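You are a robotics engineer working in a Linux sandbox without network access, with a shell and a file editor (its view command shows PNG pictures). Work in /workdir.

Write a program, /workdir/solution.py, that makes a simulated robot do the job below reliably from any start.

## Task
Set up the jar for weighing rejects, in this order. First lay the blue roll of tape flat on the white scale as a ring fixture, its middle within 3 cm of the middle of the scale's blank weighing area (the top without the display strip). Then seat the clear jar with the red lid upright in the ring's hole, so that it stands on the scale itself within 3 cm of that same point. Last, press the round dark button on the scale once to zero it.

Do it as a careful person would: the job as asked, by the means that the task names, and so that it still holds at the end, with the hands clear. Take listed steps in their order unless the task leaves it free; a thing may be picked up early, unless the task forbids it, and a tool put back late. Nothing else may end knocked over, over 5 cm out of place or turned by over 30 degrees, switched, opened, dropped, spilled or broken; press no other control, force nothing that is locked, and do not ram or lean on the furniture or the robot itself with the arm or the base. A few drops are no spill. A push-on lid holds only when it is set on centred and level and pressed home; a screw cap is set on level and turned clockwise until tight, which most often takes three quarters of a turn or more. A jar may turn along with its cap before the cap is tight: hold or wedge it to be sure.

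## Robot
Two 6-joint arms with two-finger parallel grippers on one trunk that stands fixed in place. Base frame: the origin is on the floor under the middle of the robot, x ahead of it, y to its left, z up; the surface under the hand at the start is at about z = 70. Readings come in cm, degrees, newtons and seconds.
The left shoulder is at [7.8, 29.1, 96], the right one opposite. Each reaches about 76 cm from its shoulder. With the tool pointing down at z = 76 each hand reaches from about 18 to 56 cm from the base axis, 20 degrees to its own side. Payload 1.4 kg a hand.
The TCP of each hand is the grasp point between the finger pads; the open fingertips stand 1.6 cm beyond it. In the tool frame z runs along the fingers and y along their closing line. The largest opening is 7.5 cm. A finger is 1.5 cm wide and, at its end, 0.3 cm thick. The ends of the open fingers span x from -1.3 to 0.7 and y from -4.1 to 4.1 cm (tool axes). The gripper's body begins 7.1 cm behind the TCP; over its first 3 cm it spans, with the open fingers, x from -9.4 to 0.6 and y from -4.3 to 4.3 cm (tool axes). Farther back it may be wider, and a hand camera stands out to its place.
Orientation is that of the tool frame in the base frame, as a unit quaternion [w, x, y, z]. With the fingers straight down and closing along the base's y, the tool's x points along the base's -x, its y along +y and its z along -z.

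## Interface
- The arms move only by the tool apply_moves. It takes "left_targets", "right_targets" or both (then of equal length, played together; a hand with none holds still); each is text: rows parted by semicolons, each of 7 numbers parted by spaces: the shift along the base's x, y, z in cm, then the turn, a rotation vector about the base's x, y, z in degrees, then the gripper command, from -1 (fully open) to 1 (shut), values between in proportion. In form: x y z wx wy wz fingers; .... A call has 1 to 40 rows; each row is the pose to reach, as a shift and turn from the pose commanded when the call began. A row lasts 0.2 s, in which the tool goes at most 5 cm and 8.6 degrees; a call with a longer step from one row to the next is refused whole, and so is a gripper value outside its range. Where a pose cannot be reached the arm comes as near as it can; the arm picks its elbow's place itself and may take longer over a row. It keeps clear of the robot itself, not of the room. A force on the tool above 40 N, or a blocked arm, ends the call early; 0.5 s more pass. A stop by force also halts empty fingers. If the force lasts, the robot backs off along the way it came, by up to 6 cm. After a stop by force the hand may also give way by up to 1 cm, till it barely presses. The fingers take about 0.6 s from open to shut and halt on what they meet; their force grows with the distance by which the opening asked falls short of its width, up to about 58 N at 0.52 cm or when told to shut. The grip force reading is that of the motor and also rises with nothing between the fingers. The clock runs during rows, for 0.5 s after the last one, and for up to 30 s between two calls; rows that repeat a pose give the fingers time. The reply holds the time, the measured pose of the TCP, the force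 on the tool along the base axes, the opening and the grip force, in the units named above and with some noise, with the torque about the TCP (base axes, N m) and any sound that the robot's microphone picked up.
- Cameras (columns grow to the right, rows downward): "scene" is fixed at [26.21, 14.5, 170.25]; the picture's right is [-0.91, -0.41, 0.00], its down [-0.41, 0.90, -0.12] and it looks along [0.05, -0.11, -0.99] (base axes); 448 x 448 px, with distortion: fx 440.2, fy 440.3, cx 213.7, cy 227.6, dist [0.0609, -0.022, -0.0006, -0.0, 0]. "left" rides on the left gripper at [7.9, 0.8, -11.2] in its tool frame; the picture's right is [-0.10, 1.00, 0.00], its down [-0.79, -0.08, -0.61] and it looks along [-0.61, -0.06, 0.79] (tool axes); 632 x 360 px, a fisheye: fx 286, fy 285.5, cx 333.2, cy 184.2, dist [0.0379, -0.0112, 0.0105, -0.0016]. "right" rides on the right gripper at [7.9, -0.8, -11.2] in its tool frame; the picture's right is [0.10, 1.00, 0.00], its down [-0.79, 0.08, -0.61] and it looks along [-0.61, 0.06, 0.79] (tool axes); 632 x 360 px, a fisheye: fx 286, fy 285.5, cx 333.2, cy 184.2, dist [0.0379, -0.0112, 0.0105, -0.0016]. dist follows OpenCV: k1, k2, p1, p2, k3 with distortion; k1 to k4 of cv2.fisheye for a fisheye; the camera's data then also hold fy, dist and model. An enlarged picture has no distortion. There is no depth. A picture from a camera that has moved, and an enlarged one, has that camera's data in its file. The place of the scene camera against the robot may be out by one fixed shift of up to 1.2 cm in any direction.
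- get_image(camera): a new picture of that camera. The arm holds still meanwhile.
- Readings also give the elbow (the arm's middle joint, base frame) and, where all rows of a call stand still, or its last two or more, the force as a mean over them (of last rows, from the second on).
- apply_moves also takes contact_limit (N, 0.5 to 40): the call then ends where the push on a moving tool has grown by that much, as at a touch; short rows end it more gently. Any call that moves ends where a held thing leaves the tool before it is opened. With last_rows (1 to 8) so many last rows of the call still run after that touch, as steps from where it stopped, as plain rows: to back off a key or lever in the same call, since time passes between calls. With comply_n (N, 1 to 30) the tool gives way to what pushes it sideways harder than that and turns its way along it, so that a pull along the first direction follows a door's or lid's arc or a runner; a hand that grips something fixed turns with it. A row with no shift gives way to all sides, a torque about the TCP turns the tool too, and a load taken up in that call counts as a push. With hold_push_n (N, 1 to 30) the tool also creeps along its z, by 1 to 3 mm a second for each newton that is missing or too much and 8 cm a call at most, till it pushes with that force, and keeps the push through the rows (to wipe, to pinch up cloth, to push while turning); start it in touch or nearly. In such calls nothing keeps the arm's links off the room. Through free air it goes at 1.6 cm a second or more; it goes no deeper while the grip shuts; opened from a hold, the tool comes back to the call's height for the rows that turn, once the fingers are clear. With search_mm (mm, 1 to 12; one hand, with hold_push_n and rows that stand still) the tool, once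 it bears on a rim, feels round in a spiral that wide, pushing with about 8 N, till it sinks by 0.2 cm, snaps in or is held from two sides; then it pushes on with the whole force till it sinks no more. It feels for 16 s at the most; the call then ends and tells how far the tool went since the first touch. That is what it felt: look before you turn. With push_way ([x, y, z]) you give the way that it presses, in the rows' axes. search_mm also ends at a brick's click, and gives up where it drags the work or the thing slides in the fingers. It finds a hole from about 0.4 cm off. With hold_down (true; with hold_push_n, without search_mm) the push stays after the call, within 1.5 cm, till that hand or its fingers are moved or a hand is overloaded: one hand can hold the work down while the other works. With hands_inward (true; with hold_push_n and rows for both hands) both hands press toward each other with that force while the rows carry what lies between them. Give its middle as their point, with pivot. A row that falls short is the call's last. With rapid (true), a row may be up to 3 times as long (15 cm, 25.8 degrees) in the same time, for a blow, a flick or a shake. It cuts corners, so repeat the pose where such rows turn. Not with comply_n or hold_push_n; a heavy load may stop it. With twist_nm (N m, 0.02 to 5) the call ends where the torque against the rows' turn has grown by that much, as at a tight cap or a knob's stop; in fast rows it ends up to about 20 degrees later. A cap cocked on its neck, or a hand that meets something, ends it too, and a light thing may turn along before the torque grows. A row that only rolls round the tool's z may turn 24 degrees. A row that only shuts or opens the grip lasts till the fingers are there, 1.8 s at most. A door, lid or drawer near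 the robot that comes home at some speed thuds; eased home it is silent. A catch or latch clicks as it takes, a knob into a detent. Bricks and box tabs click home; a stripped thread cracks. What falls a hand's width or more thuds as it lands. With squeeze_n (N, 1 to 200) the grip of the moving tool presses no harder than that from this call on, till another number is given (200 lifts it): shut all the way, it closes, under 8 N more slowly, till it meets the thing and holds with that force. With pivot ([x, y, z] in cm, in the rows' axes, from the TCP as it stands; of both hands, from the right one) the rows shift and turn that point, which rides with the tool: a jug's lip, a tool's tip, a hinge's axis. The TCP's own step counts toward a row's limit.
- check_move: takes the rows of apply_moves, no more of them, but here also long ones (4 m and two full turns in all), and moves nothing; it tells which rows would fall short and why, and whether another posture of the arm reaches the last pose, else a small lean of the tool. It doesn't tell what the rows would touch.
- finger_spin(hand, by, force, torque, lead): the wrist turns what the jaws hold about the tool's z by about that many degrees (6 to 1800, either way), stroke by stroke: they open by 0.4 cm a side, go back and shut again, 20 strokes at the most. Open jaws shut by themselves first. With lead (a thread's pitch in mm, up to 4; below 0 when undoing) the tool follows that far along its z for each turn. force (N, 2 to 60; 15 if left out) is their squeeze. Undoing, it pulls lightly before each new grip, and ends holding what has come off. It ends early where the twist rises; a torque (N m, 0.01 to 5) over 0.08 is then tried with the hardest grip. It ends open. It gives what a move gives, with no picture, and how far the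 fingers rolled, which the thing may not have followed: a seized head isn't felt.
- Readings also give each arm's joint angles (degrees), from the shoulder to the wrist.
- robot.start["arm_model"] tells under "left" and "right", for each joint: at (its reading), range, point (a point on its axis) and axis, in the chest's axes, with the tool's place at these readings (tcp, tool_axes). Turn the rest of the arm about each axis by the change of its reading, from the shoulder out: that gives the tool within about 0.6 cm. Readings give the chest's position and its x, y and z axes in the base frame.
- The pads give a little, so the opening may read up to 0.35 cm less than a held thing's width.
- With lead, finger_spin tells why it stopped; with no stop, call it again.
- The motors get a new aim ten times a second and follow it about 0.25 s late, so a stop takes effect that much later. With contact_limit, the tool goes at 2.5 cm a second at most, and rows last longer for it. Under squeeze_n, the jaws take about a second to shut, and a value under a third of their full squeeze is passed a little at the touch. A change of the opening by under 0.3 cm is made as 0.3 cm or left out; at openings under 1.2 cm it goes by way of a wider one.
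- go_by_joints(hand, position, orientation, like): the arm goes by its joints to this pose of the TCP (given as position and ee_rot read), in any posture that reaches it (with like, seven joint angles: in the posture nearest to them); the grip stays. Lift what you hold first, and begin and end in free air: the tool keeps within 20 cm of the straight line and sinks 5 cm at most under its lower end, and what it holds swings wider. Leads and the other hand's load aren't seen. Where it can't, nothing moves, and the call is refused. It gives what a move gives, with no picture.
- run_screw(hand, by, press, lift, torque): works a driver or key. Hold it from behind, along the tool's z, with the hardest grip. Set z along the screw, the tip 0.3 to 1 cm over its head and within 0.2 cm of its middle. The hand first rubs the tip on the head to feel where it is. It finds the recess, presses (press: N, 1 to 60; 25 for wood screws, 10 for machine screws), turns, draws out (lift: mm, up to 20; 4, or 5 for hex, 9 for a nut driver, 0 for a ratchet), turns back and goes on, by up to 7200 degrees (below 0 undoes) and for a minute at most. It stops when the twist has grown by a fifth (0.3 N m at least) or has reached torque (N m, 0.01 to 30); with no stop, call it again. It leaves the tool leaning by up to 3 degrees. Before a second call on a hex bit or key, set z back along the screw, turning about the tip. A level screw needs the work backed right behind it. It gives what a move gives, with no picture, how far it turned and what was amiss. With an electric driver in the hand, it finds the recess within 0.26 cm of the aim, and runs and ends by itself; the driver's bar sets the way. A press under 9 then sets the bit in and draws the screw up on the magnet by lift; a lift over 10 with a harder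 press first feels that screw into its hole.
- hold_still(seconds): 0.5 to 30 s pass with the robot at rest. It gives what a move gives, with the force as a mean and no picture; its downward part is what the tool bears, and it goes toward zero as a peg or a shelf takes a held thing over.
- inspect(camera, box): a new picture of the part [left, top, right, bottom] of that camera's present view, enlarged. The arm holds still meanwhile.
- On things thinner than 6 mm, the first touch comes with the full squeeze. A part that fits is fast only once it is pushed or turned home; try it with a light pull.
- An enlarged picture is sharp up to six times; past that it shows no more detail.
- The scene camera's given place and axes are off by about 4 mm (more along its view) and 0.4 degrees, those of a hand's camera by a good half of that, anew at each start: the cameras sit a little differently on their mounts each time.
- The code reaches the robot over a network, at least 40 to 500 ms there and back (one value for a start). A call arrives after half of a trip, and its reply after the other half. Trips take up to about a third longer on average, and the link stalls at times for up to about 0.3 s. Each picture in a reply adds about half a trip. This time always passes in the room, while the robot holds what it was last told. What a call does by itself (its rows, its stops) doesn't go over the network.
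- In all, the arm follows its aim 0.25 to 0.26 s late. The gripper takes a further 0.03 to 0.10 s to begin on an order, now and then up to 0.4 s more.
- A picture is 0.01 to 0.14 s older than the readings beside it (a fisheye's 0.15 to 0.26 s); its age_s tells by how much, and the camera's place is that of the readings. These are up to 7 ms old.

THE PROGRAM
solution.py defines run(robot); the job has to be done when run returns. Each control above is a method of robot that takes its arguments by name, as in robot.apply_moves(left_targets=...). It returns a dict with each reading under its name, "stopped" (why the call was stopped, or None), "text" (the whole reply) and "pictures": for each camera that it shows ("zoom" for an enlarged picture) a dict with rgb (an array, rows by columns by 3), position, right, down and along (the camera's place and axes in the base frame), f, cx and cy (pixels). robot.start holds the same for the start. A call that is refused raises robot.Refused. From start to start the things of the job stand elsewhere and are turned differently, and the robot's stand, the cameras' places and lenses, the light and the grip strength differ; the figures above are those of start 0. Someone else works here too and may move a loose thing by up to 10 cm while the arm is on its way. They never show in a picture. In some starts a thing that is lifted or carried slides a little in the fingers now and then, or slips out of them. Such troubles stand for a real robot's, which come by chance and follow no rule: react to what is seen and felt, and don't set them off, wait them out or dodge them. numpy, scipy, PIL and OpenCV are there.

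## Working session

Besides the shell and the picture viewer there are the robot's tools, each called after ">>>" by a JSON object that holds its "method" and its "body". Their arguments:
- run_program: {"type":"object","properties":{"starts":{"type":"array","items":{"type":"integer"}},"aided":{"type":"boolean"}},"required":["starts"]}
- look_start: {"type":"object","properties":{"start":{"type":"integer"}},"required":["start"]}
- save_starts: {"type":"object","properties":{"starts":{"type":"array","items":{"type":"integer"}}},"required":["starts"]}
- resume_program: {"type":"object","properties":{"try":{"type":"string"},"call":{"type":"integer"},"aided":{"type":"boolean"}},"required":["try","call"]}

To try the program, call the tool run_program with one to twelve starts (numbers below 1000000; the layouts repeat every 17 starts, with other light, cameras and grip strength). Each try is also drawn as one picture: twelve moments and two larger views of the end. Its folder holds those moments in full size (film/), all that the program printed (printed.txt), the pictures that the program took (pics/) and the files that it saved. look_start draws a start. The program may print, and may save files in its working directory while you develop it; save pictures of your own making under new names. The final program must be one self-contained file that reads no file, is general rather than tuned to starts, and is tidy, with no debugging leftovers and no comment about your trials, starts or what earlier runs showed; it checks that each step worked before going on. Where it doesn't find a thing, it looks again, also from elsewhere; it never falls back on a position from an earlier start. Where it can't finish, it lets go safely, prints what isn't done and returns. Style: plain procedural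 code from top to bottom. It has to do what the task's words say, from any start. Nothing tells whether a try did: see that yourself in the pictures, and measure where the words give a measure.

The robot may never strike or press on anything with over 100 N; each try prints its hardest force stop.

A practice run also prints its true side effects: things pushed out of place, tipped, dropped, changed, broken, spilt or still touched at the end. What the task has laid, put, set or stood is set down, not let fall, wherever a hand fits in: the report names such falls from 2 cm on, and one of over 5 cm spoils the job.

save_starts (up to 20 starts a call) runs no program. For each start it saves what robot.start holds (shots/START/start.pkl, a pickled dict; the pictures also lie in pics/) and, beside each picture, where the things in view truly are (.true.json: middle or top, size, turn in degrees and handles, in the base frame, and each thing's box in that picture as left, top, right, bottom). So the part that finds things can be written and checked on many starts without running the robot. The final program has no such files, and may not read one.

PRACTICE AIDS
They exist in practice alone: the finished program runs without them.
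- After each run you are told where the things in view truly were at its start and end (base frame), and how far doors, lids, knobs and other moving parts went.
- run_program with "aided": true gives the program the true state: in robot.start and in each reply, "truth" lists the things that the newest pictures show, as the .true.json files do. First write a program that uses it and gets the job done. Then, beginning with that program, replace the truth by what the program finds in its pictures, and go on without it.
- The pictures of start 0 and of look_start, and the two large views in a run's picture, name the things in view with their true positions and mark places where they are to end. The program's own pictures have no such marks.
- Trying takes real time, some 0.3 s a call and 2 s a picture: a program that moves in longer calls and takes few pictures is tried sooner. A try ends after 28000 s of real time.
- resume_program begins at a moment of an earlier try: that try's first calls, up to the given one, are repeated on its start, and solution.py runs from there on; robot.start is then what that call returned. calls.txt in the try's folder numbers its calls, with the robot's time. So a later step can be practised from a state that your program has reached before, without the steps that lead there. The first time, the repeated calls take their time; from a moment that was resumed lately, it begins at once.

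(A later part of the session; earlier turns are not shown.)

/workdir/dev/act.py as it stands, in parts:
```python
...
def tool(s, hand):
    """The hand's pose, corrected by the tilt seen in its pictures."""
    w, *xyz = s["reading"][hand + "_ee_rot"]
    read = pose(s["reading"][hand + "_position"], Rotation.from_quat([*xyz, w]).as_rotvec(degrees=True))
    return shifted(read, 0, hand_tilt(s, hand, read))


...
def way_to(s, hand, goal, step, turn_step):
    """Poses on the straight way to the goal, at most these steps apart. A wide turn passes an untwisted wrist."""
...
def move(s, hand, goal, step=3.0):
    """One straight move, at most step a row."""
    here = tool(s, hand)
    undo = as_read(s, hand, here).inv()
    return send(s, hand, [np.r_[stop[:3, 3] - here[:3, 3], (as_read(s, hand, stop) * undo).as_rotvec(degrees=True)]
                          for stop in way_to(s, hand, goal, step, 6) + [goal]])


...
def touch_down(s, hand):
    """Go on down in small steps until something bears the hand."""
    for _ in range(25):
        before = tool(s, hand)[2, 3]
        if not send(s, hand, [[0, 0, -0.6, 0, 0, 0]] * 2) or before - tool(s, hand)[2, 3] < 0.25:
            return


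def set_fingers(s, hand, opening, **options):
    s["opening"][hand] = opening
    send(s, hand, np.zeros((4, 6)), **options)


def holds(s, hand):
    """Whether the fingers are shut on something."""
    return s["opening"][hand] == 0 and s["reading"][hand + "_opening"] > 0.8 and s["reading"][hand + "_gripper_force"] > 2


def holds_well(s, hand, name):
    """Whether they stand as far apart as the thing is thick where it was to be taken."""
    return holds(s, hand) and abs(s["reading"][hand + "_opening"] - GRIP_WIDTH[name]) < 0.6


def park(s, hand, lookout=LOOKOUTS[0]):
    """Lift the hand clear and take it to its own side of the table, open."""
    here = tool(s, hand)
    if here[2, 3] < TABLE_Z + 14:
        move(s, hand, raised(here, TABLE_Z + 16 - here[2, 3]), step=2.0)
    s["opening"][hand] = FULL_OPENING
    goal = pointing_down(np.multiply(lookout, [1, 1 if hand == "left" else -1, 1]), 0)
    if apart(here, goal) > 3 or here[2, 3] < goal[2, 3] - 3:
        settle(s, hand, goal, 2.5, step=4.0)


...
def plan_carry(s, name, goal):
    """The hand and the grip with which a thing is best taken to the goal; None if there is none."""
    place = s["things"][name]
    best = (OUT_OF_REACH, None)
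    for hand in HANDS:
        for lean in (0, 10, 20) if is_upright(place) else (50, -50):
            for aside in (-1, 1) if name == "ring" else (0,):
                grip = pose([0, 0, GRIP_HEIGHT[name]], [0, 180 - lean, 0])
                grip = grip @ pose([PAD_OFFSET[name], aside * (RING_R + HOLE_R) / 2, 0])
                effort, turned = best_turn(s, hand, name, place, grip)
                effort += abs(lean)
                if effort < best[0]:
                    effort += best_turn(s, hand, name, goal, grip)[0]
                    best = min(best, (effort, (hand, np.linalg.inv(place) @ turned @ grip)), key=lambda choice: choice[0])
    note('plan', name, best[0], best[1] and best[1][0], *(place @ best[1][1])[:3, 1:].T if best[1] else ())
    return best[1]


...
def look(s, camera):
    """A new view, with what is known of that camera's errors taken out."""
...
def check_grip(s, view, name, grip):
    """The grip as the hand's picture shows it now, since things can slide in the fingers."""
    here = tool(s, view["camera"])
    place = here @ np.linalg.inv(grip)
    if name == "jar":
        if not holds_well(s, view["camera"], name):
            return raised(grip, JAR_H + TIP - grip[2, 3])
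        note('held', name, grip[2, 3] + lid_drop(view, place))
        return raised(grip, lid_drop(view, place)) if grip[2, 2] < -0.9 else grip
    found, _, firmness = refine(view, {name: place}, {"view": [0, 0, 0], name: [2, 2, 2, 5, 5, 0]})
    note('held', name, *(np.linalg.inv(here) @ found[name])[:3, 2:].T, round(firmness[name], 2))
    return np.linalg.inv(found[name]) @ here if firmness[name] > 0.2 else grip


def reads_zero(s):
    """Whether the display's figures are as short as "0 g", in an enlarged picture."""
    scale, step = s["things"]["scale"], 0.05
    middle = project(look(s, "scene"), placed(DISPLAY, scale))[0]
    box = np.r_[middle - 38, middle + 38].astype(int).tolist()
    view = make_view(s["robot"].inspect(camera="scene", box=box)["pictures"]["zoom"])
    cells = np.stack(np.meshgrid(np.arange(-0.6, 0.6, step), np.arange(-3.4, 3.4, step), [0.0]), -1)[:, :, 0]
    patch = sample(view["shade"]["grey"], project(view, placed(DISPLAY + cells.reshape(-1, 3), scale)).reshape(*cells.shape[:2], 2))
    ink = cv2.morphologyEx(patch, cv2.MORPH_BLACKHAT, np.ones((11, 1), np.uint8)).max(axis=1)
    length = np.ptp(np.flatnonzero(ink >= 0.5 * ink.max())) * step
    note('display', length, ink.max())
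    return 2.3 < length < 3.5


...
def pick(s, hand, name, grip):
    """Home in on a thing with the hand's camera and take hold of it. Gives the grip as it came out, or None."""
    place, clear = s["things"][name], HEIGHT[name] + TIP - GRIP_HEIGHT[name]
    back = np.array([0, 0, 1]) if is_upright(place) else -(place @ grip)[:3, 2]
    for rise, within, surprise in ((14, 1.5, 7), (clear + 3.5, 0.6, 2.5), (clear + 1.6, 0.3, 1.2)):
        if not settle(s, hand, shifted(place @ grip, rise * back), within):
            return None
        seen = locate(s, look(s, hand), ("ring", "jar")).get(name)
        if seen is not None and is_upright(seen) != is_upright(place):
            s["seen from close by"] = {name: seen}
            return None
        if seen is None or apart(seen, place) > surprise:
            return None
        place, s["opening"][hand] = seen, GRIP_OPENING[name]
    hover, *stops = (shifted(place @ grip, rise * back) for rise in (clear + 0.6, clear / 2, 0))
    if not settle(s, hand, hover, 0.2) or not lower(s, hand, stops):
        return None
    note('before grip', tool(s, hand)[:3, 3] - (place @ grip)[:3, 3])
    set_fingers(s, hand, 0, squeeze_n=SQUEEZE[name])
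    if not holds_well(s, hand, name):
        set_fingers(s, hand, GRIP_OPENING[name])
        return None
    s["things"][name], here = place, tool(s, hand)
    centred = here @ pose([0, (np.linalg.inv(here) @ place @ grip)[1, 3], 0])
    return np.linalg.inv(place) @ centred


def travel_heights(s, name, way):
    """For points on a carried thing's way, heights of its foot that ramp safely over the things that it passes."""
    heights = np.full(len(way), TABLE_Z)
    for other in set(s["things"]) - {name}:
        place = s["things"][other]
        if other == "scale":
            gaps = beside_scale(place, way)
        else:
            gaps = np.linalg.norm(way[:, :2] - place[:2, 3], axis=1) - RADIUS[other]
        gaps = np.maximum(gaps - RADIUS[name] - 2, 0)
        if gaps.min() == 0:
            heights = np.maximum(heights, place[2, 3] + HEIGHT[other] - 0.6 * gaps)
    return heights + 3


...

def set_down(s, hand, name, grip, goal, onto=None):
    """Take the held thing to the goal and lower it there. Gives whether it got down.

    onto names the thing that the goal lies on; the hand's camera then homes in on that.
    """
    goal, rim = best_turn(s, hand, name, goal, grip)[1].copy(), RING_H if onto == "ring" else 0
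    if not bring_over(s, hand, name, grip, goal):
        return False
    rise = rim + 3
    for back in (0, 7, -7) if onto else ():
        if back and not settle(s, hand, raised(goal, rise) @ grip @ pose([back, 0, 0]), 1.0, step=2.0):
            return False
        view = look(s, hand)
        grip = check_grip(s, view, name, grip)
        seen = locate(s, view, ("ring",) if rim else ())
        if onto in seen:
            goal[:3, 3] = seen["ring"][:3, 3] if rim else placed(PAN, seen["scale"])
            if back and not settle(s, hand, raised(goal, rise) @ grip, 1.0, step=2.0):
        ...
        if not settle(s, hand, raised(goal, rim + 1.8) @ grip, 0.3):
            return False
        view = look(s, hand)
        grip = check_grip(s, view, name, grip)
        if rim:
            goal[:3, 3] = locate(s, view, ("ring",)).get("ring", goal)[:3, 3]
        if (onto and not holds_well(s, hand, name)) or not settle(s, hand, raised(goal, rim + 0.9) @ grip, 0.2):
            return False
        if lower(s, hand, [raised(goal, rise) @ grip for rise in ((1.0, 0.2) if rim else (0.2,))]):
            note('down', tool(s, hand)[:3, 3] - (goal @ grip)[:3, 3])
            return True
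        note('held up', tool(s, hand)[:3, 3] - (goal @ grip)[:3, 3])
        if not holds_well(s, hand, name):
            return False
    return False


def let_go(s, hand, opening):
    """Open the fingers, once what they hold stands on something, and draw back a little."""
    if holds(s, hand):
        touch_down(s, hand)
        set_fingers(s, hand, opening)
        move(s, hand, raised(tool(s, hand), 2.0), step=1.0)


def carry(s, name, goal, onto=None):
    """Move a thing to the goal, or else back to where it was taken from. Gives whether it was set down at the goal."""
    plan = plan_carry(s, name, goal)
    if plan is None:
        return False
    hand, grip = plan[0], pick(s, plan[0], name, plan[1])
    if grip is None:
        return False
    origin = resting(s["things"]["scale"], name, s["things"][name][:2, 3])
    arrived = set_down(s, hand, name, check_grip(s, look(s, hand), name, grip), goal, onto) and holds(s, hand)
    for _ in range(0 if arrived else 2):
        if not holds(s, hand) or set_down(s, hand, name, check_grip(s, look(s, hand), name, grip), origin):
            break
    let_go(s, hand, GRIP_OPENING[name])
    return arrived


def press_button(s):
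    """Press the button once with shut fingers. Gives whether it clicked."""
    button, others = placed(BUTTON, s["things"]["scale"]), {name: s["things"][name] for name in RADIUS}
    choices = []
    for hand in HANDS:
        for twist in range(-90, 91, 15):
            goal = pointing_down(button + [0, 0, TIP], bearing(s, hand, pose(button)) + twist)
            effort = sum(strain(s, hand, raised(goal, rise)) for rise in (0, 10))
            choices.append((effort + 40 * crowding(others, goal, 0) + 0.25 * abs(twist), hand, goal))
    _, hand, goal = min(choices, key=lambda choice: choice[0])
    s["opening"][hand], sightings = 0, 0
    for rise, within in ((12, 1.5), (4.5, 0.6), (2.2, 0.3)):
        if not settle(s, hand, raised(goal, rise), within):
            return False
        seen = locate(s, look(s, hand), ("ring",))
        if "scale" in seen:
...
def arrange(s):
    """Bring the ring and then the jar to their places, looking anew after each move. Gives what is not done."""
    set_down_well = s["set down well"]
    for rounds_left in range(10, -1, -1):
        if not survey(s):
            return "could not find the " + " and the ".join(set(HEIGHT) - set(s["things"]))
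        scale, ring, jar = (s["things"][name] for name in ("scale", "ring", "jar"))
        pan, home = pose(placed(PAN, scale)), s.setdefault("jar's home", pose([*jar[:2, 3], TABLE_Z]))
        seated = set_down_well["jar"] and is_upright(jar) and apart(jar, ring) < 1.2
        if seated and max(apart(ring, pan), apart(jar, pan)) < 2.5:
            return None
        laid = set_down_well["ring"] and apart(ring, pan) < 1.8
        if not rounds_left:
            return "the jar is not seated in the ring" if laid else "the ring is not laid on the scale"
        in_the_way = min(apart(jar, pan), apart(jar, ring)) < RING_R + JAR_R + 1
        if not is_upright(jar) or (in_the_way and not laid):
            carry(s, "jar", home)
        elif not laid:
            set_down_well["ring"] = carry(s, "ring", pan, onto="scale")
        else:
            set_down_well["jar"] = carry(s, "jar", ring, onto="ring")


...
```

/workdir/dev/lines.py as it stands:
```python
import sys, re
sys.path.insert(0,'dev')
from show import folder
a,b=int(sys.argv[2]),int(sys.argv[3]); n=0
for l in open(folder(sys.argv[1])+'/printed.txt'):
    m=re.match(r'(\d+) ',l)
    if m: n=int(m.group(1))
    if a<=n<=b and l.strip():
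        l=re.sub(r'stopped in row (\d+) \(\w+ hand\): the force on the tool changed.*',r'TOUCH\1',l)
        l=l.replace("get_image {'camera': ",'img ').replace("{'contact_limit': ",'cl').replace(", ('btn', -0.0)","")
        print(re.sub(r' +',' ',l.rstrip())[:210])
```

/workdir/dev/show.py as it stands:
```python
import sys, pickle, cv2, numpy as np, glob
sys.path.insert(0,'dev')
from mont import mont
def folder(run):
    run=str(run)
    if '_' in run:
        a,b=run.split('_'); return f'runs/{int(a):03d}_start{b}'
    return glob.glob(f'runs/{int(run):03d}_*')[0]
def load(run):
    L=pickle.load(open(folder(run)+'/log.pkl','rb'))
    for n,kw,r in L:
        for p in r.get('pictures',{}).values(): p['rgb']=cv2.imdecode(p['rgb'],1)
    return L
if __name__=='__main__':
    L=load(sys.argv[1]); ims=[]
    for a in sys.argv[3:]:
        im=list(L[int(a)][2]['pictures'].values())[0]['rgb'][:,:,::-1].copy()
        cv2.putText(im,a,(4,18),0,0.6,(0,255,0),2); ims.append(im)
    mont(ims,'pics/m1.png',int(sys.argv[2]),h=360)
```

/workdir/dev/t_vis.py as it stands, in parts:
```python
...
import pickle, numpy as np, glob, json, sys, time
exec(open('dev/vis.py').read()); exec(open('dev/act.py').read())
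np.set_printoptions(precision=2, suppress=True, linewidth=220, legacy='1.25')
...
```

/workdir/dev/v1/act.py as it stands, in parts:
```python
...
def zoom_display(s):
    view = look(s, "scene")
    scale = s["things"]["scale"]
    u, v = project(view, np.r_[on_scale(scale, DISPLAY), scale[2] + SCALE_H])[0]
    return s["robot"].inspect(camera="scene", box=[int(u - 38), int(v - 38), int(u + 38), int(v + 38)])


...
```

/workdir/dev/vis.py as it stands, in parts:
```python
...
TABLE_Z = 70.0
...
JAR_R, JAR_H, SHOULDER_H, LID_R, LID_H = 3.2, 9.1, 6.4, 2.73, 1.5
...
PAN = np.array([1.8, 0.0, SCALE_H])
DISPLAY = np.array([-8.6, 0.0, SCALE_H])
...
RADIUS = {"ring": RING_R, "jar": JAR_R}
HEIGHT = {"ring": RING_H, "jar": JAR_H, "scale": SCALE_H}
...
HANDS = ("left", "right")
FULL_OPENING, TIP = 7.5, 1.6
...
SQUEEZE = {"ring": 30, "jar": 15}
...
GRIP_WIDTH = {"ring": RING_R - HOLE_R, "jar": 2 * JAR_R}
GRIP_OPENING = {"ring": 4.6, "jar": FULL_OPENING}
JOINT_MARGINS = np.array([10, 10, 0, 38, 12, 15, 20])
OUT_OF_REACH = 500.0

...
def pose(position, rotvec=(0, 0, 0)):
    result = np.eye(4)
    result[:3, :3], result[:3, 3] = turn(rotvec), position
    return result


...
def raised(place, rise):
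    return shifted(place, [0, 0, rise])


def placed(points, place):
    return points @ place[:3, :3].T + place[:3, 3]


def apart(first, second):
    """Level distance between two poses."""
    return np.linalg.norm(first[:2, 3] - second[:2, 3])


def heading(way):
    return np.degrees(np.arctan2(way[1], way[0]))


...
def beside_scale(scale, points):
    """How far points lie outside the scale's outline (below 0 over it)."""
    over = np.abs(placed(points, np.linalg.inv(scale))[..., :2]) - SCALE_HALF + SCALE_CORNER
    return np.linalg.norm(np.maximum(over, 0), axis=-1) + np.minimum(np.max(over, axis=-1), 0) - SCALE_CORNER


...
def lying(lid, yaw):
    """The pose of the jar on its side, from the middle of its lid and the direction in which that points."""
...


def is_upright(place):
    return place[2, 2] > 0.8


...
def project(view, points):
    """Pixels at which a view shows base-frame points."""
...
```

```bash
cd /workdir; python dev/lines.py 15_34 50 64 | cut -c1-200; python dev/lines.py 15_40 51 69 | cut -c1-200
```

```text
50 t79.5 l 6 by [ 0.05 -6.97 1.69 0.31 1.54 -9.2 1. ] -> [46.91 15.7 80.6 ] F [-2.6, 1.6, -0.9] op 6.16 15.8
51 t81.8 l 6 by [ 0.43 -6.94 1.86 -0.21 0.24 -9.2 1. ] -> [47.42 8.81 82.52] F [-0.9, 1.3, 0.7] op 6.16 15.9
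52 t84.0 l 6 by [ 0.47 -6.94 -0.06 -0.24 -0.02 -9.15 1. ] -> [47.82 1.9 82.56] F [-4.4, 4.3, -0.5] op 6.16 16.1
53 img 'left'} [('tape', [47.0, 2.3, 73.0], 0), (' jar', [48.1, 1.4, 82.2], 1)]
 * held jar 4.556433754961942
 * weak scale [46. 2. 70.] [45.22 2.13 69.9 ] 0.17
 * left [ 0.19 -2.93 0. ] {'ring': (([47.3 , 2.54, 71.71]), 0, 0.34)}
54 t86.1 l 2 by [-0.78 0.79 -2. -0.58 0.41 -0.08 1. ] -> [46.82 2.57 80.13] F [0.4, -0.4, -0.5] op 6.16 15.9
55 img 'left'} [('tape', [47.0, 2.3, 73.0], 0), (' jar', [47.0, 1.9, 79.7], 1)]
 * held jar 4.506433754961944
 * weak scale [46. 2. 70.] [45.33 2.32 69.87] 0.23
 * left [ 0.57 -2.39 0. ] {'ring': (([47.39, 2.69, 71.68]), 0, 0.45)}
56 t88.4 l 2 by [ 0.31 0.28 -0.54 -1.37 -0.86 -0.04 1. ] -> [47. 2.75 79.1 ] F [2.4, -3.0, -0.5] op 6.16 15.7
57 t90.3 l 5 by [ 0.13 0.1 -1.91 -0.03 -0.47 0.5 1. ] -> [47.51 2.53 78.56] F [-4.0, 1.8, 2.5] op 6.16 15.9
 * held up [ 0.38 -0.32 2.37]
58 t91.6 l 2 by [-0.38 0.32 1.93 1.04 1.15 0.24 1. ] -> [46.57 3.29 78.91] F [-2.0, 0.6, -2.7] op 6.16 15.7
59 t93.1 l 2 by [ 0.56 -0.44 1.58 -1.09 -1.51 0.16 1. ] -> [47.09 2.94 80.25] F [0.9, -0.3, -2.4] op 6.16 15.6
60 img 'left'} [('tape', [47.1, 2.3, 73.0], 0), (' jar', [47.2, 2.2, 79.9], 0)]
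 * held jar 4.506433754961946
 * weak scale [46.5 2.5 70. ] [45.4 2.39 69.87] 0.24
 * left [ 0.63 -2.21 0. ] {'ring': (([47.5 , 2.72, 71.69]), 0, 0.44)}
61 t95.2 l 2 by [ 0.15 -0.07 -0.66 -0.25 -0.24 -0.01 1. ] -> [47.5 2.66 80.31] F [1.6, -0.8, -0.5] op 6.16 15.8
62 t96.4 l 2 by [-0.26 0.21 -0.72 0.39 0.78 -0.09 1. ] -> [47.45 2.7 80.16] F [-1.5, -0.6, 0.2] op 6.16 15.6
63 t97.7 l 2 by [-0.21 0.17 -0.57 0.54 0.52 0.09 1. ] -> [47.42 2.85 79.96] F [-0.1, -0.7, 1.5] op 6.16 15.2
64 t99.8 l 6 by [-0.18 0.02 -2.77 0.37 0.55 -0.3 1. ] -> [47.3 2.85 77.3 ] F [1.2, -0.6, 1.1] op 6.16 15.2
51 t62.8 l 5 by [ 2.04 -5.17 -0.21 0.38 0.79 -5.32 1. ] -> [39.02 6.77 82.96] F [-6.6, 5.5, -1.2] op 6.3 11.1
52 t64.5 l 5 by [ 2.27 -5.34 0.04 0.13 0.12 -5.39 1. ] -> [41.41 1.55 83.17] F [-5.8, 4.8, -1.3] op 6.3 11.5
53 img 'left'} [('tape', [41.8, 2.2, 73.0], 0), (' jar', [42.0, 1.6, 82.6], 0)]
 * held jar 5.040936225140432
 * left [-0.4 0.76 0. ] {'scale': (([39.65, 1.5 , 70.14]), 1.3, 0.5), 'ring': (([41.46, 1.77, 71.94]), 0, 0.41)}
54 t65.9 l 2 by [-0.28 0.55 -1.89 -0.42 -0.03 -0.2 1. ] -> [41.04 2.06 80.79] F [8.0, -6.6, -1.4] op 6.3 11.5
55 img 'left'} [('tape', [41.8, 2.2, 73.0], 0), (' jar', [41.5, 2.1, 80.1], 1)]
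 * held jar 5.140936225140434
 * left [-0.24 1.05 0. ] {'scale': (([39.76, 1.59, 70.2 ]), 1.4, 0.51), 'ring': (([41.57, 1.84, 72. ]), 0, 0.47)}
56 t67.3 l 2 by [ 0.2 0.11 -0.24 -1.06 -0.64 0.26 1. ] -> [41. 2.19 80.11] F [5.4, -4.7, -1.3] op 6.3 11.2
57 t68.4 l 2 by [ 0.24 -0.02 -0.05 -0.46 -0.4 0.52 1. ] -> [41.18 2.27 80.09] F [2.2, -2.2, -0.9] op 6.3 11.7
58 t70.0 l 5 by [ 0.06 -0.1 -1.95 -0.2 -0.38 0.01 1. ] -> [41.7 1.84 79.23] F [-0.2, -1.0, 0.8] op 6.3 11.5
 * held up [ 0.46 -0.33 2.08]
59 t71.1 l 2 by [-0.46 0.33 2.21 1.12 1.31 0.06 1. ] -> [40.71 2.66 79.96] F [-1.5, -0.1, -2.6] op 6.3 11.5
60 t72.4 l 2 by [ 0.53 -0.49 1.49 -1.06 -1.26 0. 1. ] -> [41.49 2.02 81.6 ] F [7.2, -5.4, -2.1] op 6.3 12.3
61 img 'left'} [('tape', [41.8, 2.2, 73.0], 0), (' jar', [41.9, 2.0, 80.9], 1)]
 * held jar 5.040936225140436
 * left [-0.16 1.28 0. ] {'scale': (([39.71, 1.57, 70.25]), 1.4, 0.47), 'ring': (([41.53, 1.81, 72.05]), 0, 0.47)}
62 t73.7 l 2 by [-0.29 0.12 -1.11 0.07 0.04 -0.09 1. ] -> [41.2 2.15 80.6 ] F [5.0, -4.2, -1.0] op 6.3 11.3
63 t75.6 l 6 by [ 0. -0.01 -2.51 -0.08 -0.02 -0.09 1. ] -> [41.58 1.75 79.46] F [0.2, -1.2, 0.7] op 6.3 11.2
 * held up [ 0.38 -0.39 2.37]
64 t76.7 l 2 by [-0.38 0.39 1.93 1. 1.39 -0.09 1. ] -> [40.72 2.58 80.24] F [-1.0, 1.3, -1.3] op 6.3 11.5
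65 t77.7 l 2 by [ 0.48 -0.44 1.15 -0.83 -0.95 -0.1 1. ] -> [41.4 2.02 81.59] F [2.9, -1.9, -1.3] op 6.3 11.3
66 img 'left'} [('tape', [41.8, 2.2, 73.0], 0), (' jar', [41.9, 2.0, 81.0], 1)]
 * held jar 5.140936225140438
 * left [-0.1 1.35 0. ] {'scale': (([39.67, 1.59, 70.16]), 1.4, 0.48), 'ring': (([41.51, 1.83, 71.96]), 0, 0.48)}
67 t79.1 l 2 by [-0.23 0.14 -1.09 -0.02 0.02 0.01 1. ] -> [41.19 2.17 80.6 ] F [3.5, -3.9, 1.0] op 6.3 11.3
68 t81.0 l 6 by [-0.01 -0.01 -2.5 -0.07 -0.09 0.16 1. ] -> [41.48 1.87 78.98] F [0.9, -0.6, 1.0] op 6.3 11.3
69 t82.5 l 4 by [-0.3 0.29 -1.68 0.69 0.84 0.17 1. ] -> [40.99 2.29 77.01] F [-3.3, 2.6, 0.0] op 6.3 11.3
 * down [-0.18 0.13 -0.09]
```

```bash
cd /workdir; mkdir -p dev/v2; cp dev/vis.py dev/act.py dev/v2/; python - <<'EOF'
p='dev/act.py'; t=open(p).read()
def sub(a,b,new):
    global t
    i=t.index(a); j=t.index(b,i+1); t=t[:i]+new+t[j:]
def rep(a,b):
    global t
    assert t.count(a)==1,(a,t.count(a)); t=t.replace(a,b)

sub('def holds(s, hand):','def park(','''def holds(s, hand):
    """Whether the fingers, short of being shut, press on something."""
    return 0 < s["opening"][hand] < s["reading"][hand + "_opening"] and s["reading"][hand + "_gripper_force"] > 3


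def holds_well(s, hand, name):
    """Whether they stand as far apart as the thing is thick where it was to be taken."""
    return holds(s, hand) and abs(s["reading"][hand + "_opening"] - GRIP_WIDTH[name]) < 0.5


''')
rep('''    best = (OUT_OF_REACH, None)
    for hand in HANDS:
        for lean in (0, 10, 20) if is_upright(place) else (50, -50):
''','''    leans = (0, 10, 20) if is_upright(place) else (50, -50) if is_upright(goal) else (90, -90)
    best = (OUT_OF_REACH, None)
    for hand in HANDS:
        for lean in leans:
''')
rep('''    """The hand and the grip with which a thing is best taken to the goal; None if there is none."""''',
'''    """How a thing is best taken to the goal: (effort, (hand, grip)), or (OUT_OF_REACH, None)."""''')
rep('''.T if best[1] else ())
    return best[1]''','''.T if best[1] else ())
    return best''')
rep('''        if not holds_well(s, view["camera"], name):
            return raised(grip, JAR_H + TIP - grip[2, 3])
''','')
rep('''apart(seen, place) > surprise''','''apart(seen @ grip, place @ grip) > surprise''')
rep('''    set_fingers(s, hand, 0, squeeze_n=SQUEEZE[name])''','''    set_fingers(s, hand, GRIP_WIDTH[name] - GRIP_BITE, squeeze_n=SQUEEZE[name])''')
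sub('def travel_heights(','def set_down(','''def gaps_to_others(s, name, points):
    """For each of the other things, how far the points lie beside it."""
    return {other: beside_scale(place, points) if other == "scale"
            else np.linalg.norm(points[:, :2] - place[:2, 3], axis=1) - RADIUS[other]
            for other, place in s["things"].items() if other != name}


def free_spot(s, name, place, refuge, room):
    """The first pose on the straight way from a place to the refuge with this much bare table round it."""
    way = np.linspace(middle(name, place), refuge[:3, 3], 60)
    free = np.min(list(gaps_to_others(s, name, way).values()), axis=0) > room
    return pose([*way[np.argmax(free), :2], TABLE_Z]) if free.any() else refuge


def travel_rises(s, name, places):
    """How far a carried thing is raised from these poses, so that it goes low and ramps over what it passes."""
    slant = np.hypot(places[:, 2, 0], places[:, 2, 1])
    heights = np.full(len(places), TABLE_Z)
    for other, gaps in gaps_to_others(s, name, np.array([middle(name, place) for place in places])).items():
        gaps = np.maximum(gaps - RADIUS[name] - slant * HEIGHT[name] / 2 - 2, 0)
        if gaps.min() == 0:
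            heights = np.maximum(heights, s["things"][other][2, 3] + HEIGHT[other] - 0.6 * gaps)
    return heights + CLEARANCE + slant * RADIUS[name] - places[:, 2, 3]


def bring_over(s, hand, name, grip, goal):
    """Lift the held thing and take it to above the goal, watching it after each short leg. False once it slips."""
    stops = np.array([tool(s, hand), *way_to(s, hand, goal @ grip, 5, 30)])
    for stop, rise in zip(stops, travel_rises(s, name, stops @ np.linalg.inv(grip))):
        if not move(s, hand, raised(stop, rise), step=1.0) or not holds_well(s, hand, name):
            return False
        if check_grip(s, look(s, hand), name, grip)[2, 3] > grip[2, 3] + 1.2:
            return False
    return True


''')
rep('''    rise = rim + 3
''','''    rise = rim + CLEARANCE
''')
rep('''for rise in ((1.0, 0.2) if rim else (0.2,))]):''','''for rise in np.linspace(rim + 0.2, 0.2, 5 if rim else 1)]):''')
sub('def let_go(','def press_button(','''def let_go(s, hand, opening):
    """Open the fingers, once what they hold stands on something, and draw back a little."""
    if holds(s, hand):
        touch_down(s, hand)
    set_fingers(s, hand, opening)
    move(s, hand, raised(tool(s, hand), 2.0), step=1.0)


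def carry(s, name, goal, onto=None):
    """Move a thing to the goal, or else put it down on the way. Gives whether it was set down at the goal."""
    _, plan = plan_carry(s, name, goal)
    if plan is None:
        return False
    hand, grip = plan[0], pick(s, plan[0], name, plan[1])
    if grip is None:
        return False
    refuge = s["homes"][name]
    arrived = set_down(s, hand, name, check_grip(s, look(s, hand), name, grip), goal, onto) and holds(s, hand)
    for _ in range(0 if arrived else 3):
        if not holds(s, hand):
            break
        grip = check_grip(s, look(s, hand), name, grip)
        place = tool(s, hand) @ np.linalg.inv(grip)
        spot = free_spot(s, name, place, refuge, RADIUS[name] + 0.5)
        if not is_upright(place) or apart(spot, place) < 0.5 or set_down(s, hand, name, grip, spot):
            break
    let_go(s, hand, GRIP_OPENING[name])
    return arrived


def stand_up(s):
    """Stand the fallen jar up or, if it lies awkwardly for that, turn it on its side so that its lid faces the robot."""
    home = s["homes"]["jar"]
    spot = free_spot(s, "jar", s["things"]["jar"], home, JAR_H)
    efforts = [plan_carry(s, "jar", goal)[0] for goal in (spot, home)]
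    goal = (spot, home)[np.argmin(efforts)]
    if min(efforts) > AWKWARD:
        inward = -spot[:3, 3] * [1, 1, 0] / np.linalg.norm(spot[:2, 3])
        turned = lying(spot[:3, 3] + inward * (JAR_H - LID_H) / 2 + [0, 0, JAR_R], heading(inward))
        goal = turned if inward @ s["things"]["jar"][:3, 2] < 0.8 else goal
    carry(s, "jar", goal)


''')
rep('''        pan, home = pose(placed(PAN, scale)), s.setdefault("jar's home", pose([*jar[:2, 3], TABLE_Z]))
''','''        pan = pose(placed(PAN, scale))
        s.setdefault("homes", {name: pose([*s["things"][name][:2, 3], TABLE_Z]) for name in RADIUS})
''')
rep('''        if not is_upright(jar) or (in_the_way and not laid):
            carry(s, "jar", home)
''','''        if not is_upright(jar):
            stand_up(s)
        elif in_the_way and not laid:
            carry(s, "jar", s["homes"]["jar"])
''')
rep('''    middle = project(look(s, "scene"), placed(DISPLAY, scale))[0]
    box = np.r_[middle - 38, middle + 38].astype(int).tolist()
''','''    view = look(s, "scene")
    pixel = np.clip(project(view, placed(DISPLAY, scale))[0], 38, np.subtract(view["red"].shape[::-1], 39))
    box = np.r_[pixel - 38, pixel + 38].astype(int).tolist()
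''')
open(p,'w').write(t)

p='dev/vis.py'; t=open(p).read()
rep('''JOINT_MARGINS =''','''GRIP_BITE = 0.7
CLEARANCE = 3.0
JOINT_MARGINS =''')
rep('OUT_OF_REACH = 500.0','AWKWARD, OUT_OF_REACH = 220.0, 500.0')
rep('''def is_upright(place):''','''def middle(name, place):
    return placed(np.array([0, 0, HEIGHT[name] / 2]), place)


def is_upright(place):''')
open(p,'w').write(t)
EOF
cat dev/vis.py dev/act.py dev/wrap.py > solution.py
cat > dev/t_plan.py <<'EOF'
import sys; sys.path.insert(0,'dev'); sys.path.insert(0,'.')
import solution as S, numpy as np, pickle
from multiprocessing import Pool
S.note=lambda *a:None
st=pickle.load(open('shots/0/start.pkl','rb'))
def job(a):
    x,y=a; out=[]
    scale=S.pose([40,2,70]); ring=S.pose([41.8,2,71.8])
    s={"reading":st,"arms":st['arm_model'],"tilt":{h:np.zeros(3) for h in S.HANDS},"things":{"scale":scale,"ring":ring}}
    for yaw in range(0,360,30):
        d=np.array([np.cos(np.radians(yaw)),np.sin(np.radians(yaw)),0])
        s['things']['jar']=S.lying(np.array([x,y,73.2])+3.8*d,yaw)
        home=S.pose([35,30,70]); spot=S.free_spot(s,'jar',s['things']['jar'],home,S.JAR_H)
        inward=-spot[:3,3]*[1,1,0]/np.linalg.norm(spot[:2,3])
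        turned=S.lying(spot[:3,3]+inward*3.8+[0,0,3.2],S.heading(inward))
        out.append('%3d/%3d/%3d'%tuple(S.plan_carry(s,'jar',g)[0] for g in (spot,home,turned)))
    return f'{x},{y}: '+' '.join(out)
print('\n'.join(Pool(8).map(job,[(22,20),(22,40),(32,16),(32,30),(32,45),(44,18),(44,30),(52,20),(50,42),(22,2),(30,-20),(55,2)])))
EOF
time python dev/t_plan.py
```

```text
22,20: 111/ 76/160 120/ 84/169 119/ 91/167 100/113/157 113/126/150 107/108/141  77/ 77/151  88/114/153  80/ 90/168  82/ 83/168  89/ 75/155  76/ 69/150
22,40: 113/ 76/500 105/ 69/500 112/ 75/500 119/ 83/184 126/ 90/156 101/114/147 108/121/140 150/163/130 113/126/138 100/113/146 119/ 91/155 120/ 84/178
32,16:  86/ 88/185  81/ 83/168  89/ 91/126  86/ 87/119 104/105/111  90/ 91/103 100/101/116  89/ 90/118  90/ 91/125 120/122/160 158/160/179 148/149/172
32,30:  83/ 76/500  86/ 79/500  91/ 83/166  98/ 91/124  97/ 99/116 111/113/108 119/118/101 111/113/108  97/ 99/116  98/ 91/124  91/ 83/166  86/ 79/500
32,45:  89/ 89/500 500/500/500  89/ 89/500  83/ 83/157  91/ 91/119  87/ 87/111 104/104/103 110/110/ 96 104/104/103  87/ 87/111  91/ 91/119  83/ 83/157
44,18: 500/500/500 119/127/500  80/ 88/126  87/ 87/118  83/ 79/111  75/ 72/103  77/ 73/104  84/ 80/112 132/128/119 183/191/136 162/162/500 500/500/500
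44,30: 500/500/500 500/500/500  91/ 99/162  83/ 91/121  87/ 84/113  80/ 76/106  76/ 73/ 98  80/ 76/106  87/ 84/113  83/ 91/121  91/ 99/163 500/500/500
52,20: 500/500/500 500/500/500  98/117/136  76/ 88/118  87/ 80/110  79/ 73/102  78/ 71/101  85/ 79/109  77/ 95/116 102/120/124 163/162/500 500/500/500
50,42: 500/500/500 500/500/500 500/500/500  84/103/128  76/ 87/115  87/ 80/107  79/ 72/100  79/ 72/100  86/ 80/107  76/ 87/115  84/103/127 500/500/500
22,2:  70/ 70/166 108/104/127  81/ 84/119  93/ 95/112  76/ 76/104  72/ 72/112  80/ 80/119  88/ 91/127  88/ 84/141  91/121/147  91/ 92/154  86/ 86/162
30,-20:  85/ 61/166  84/ 59/162  85/ 60/169  83/ 67/150  78/ 69/125  86/ 77/117  92/ 85/110 103/121/106 106/500/114  95/ 82/121  96/ 71/131  88/ 64/173
55,2: 500/500/500 500/500/186 129/136/168  88/ 84/178  89/ 86/232  88/ 84/500 142/138/159 104/100/145 159/155/178 116/116/229 120/119/500 500/500/500
real	0m26.069s
user	0m49.070s
sys	0m0.158s
```

```bash
cd /workdir; python - <<'EOF'
p='dev/act.py'; t=open(p).read()
def sub(a,b,new):
    global t
    i=t.index(a); j=t.index(b,i+1); t=t[:i]+new+t[j:]
def rep(a,b):
    global t
    assert t.count(a)==1,(a,t.count(a)); t=t.replace(a,b)
sub('def stand_up(','def press_button(','''def stand_up(s):
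    """Stand the fallen jar where it came from. If it lies awkwardly for that, first lay it with its lid to the robot."""
    home = s["homes"]["jar"]
    goals = [home] + [lying(home[:3, 3] + [0, 0, JAR_R], heading(-home[:, 3]) + yaw) @ pose([0, 0, (JAR_H - LID_H) / 2])
                      for yaw in (-70, 0, 70)]
    carry(s, "jar", min(goals, key=lambda goal: plan_carry(s, "jar", goal)[0] + (0 if is_upright(goal) else 60)))


''')
rep('''def free_spot(s, name, place, refuge, room):
    """The first pose on the straight way from a place to the refuge with this much bare table round it."""
    way = np.linspace(middle(name, place), refuge[:3, 3], 60)
    free = np.min(list(gaps_to_others(s, name, way).values()), axis=0) > room
    return pose([*way[np.argmax(free), :2], TABLE_Z]) if free.any() else refuge
''','''def free_spot(s, name, place):
    """The first pose on bare table on the straight way from a place back to where the thing came from."""
    way = np.linspace([*place[:2, 3], TABLE_Z], s["homes"][name][:3, 3], 60)
    free = np.min(list(gaps_to_others(s, name, way).values()), axis=0) > RADIUS[name] + 0.5
    return pose(way[np.argmax(free) if free.any() else -1])
''')
rep('''    refuge = s["homes"][name]
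''','')
rep('free_spot(s, name, place, refuge, RADIUS[name] + 0.5)','free_spot(s, name, place)')
rep('''    for other, gaps in gaps_to_others(s, name, np.array([middle(name, place) for place in places])).items():''','''    for other, gaps in gaps_to_others(s, name, places[:, :3, 3] + places[:, :3, 2] * HEIGHT[name] / 2).items():''')
open(p,'w').write(t)
p='dev/vis.py'; t=open(p).read()
rep('''def middle(name, place):
    return placed(np.array([0, 0, HEIGHT[name] / 2]), place)


''','')
rep('AWKWARD, OUT_OF_REACH = 220.0, 500.0','OUT_OF_REACH = 500.0')
open(p,'w').write(t)
EOF
cat dev/vis.py dev/act.py dev/wrap.py > solution.py
python - <<'EOF'
import re
t=open('/workdir/dev/t_plan.py').read()
i=t.index("        home="); j=t.index("    return f'")
t=t[:i]+'''        home=S.pose([35,30,70]); s['homes']={'jar':home}; got=[]
        S.carry=lambda s,n,g: got.append(g)
        S.stand_up(s); g=got[0]
        out.append('%s%3d'%('U' if S.is_upright(g) else 'L',S.plan_carry(s,'jar',g)[0]))
'''+t[j:]
open('/workdir/dev/t_plan.py','w').write(t)
EOF
time python dev/t_plan.py; grep -n "^5[7-9]\|^60" runs/015_start36/calls.txt | cut -c1-150
```

```text
22,20: U 76 U 84 U 91 U113 U126 U108 U 77 U114 U 90 U 83 U 75 U 69
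22,40: U 76 U 69 U 75 U 83 U 90 U114 U121 U163 U126 U113 U 91 U 84
32,16: U 88 U 83 U 91 U 87 U105 U 91 U101 U 90 U 91 U122 U160 U149
32,30: U 76 U 79 U 83 U 91 U 99 U113 U118 U113 U 99 U 91 U 83 U 79
32,45: U 89 L107 U 89 U 83 U 91 U 87 U104 U110 U104 U 87 U 91 U 83
44,18: L111 U127 U 88 U 87 U 79 U 72 U 73 U 80 U128 L125 U162 L110
44,30: L107 L114 U 99 U 91 U 84 U 76 U 73 U 76 U 84 U 91 U 99 L114
52,20: L111 L117 U117 U 88 U 80 U 73 U 71 U 79 U 95 U120 U162 L111
50,42: L111 L110 L118 U103 U 87 U 80 U 72 U 72 U 80 U 87 U103 L118
22,2: U 70 U104 U 84 U 95 U 76 U 72 U 80 U 91 U 84 U121 U 92 U 86
30,-20: U 61 U 59 U 60 U 67 U 69 U 77 U 85 U121 L151 U 82 U 71 U 64
55,2: L173 L152 U136 U 84 U 86 U 84 U138 U100 U155 U116 U119 L199
57:57 66.9 s apply_moves
58:58 68.5 s apply_moves
59:59 70.2 s apply_moves
60:60 70.3 s get_image
real	0m35.742s
user	1m8.670s
sys	0m0.086s
```

>>> {"method": "resume_program", "body": {"try": "runs/015_start36", "call": 59, "aided": true}}

```text
start 36: the program ran to its end; ended at 271 s after 181 calls; force stops 0; side effects: none; picture: runs/016_start36/film.png
truly, at the start (base frame, cm): masking tape middle [33.0, -21.9, 71.2], turned 0.0 degrees; kitchen scale pan top [41.8, 2.0, 71.8], turned -90.0 degrees; reject jar middle [32.8, 30.2, 74.4], turned -146.0 degrees; kitchen scale tare button middle [31.4, -3.5, 71.9], slid to -0.0 (shut 0.0, open 0.2); jar lid middle [32.8, 30.2, 78.4], turned -146.0 degrees; kitchen scale middle [40.0, 2.0, 70.9], turned -90.0 degrees; rubber stamp middle [58.0, 22.0, 73.4], turned -95.0 degrees; green parts tray middle [61.5, -31.0, 71.7], turned 84.0 degrees; desk lamp middle [62.5, 31.6, 92.8], turned 20.0 degrees
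truly, at the end (base frame, cm): masking tape middle [42.1, 1.8, 73.0], turned 17.0 degrees; kitchen scale pan top [41.8, 2.0, 71.8], turned -90.0 degrees; reject jar middle [42.2, 1.6, 76.2], turned 180.0 degrees; kitchen scale tare button middle [31.4, -3.5, 71.9], slid to -0.0 (shut 0.0, open 0.2); desk lamp middle [62.5, 31.6, 92.8], turned 20.0 degrees; jar lid middle [42.2, 1.6, 80.2], turned 180.0 degrees; rubber stamp middle [58.0, 22.0, 73.4], turned -95.0 degrees; green parts tray middle [61.5, -31.0, 71.7], turned 84.0 degrees; kitchen scale middle [40.0, 2.0, 70.9], turned -90.0 degrees; desk lamp switch middle [64.4, 39.9, 72.2], slid to -0.0 (shut 0.0, open 0.2); white parts tray middle [60.5, -50.0, 71.5], turned 93.0 degrees
truly, parts that move: kitchen scale tare button slides from 0 (shut) to 2 (open) mm: -0 at the start, -0 to 2 on the way, -0 at the end; desk lamp switch slides from 0 (shut) to 2 (open) mm: -0 at the start, -0 to -0 on the way, -0 at the end; cord lock button slides from 0 (shut) to 3 (open) mm: -0 at the start, -0 to -0 on the way, -0 at the end
```

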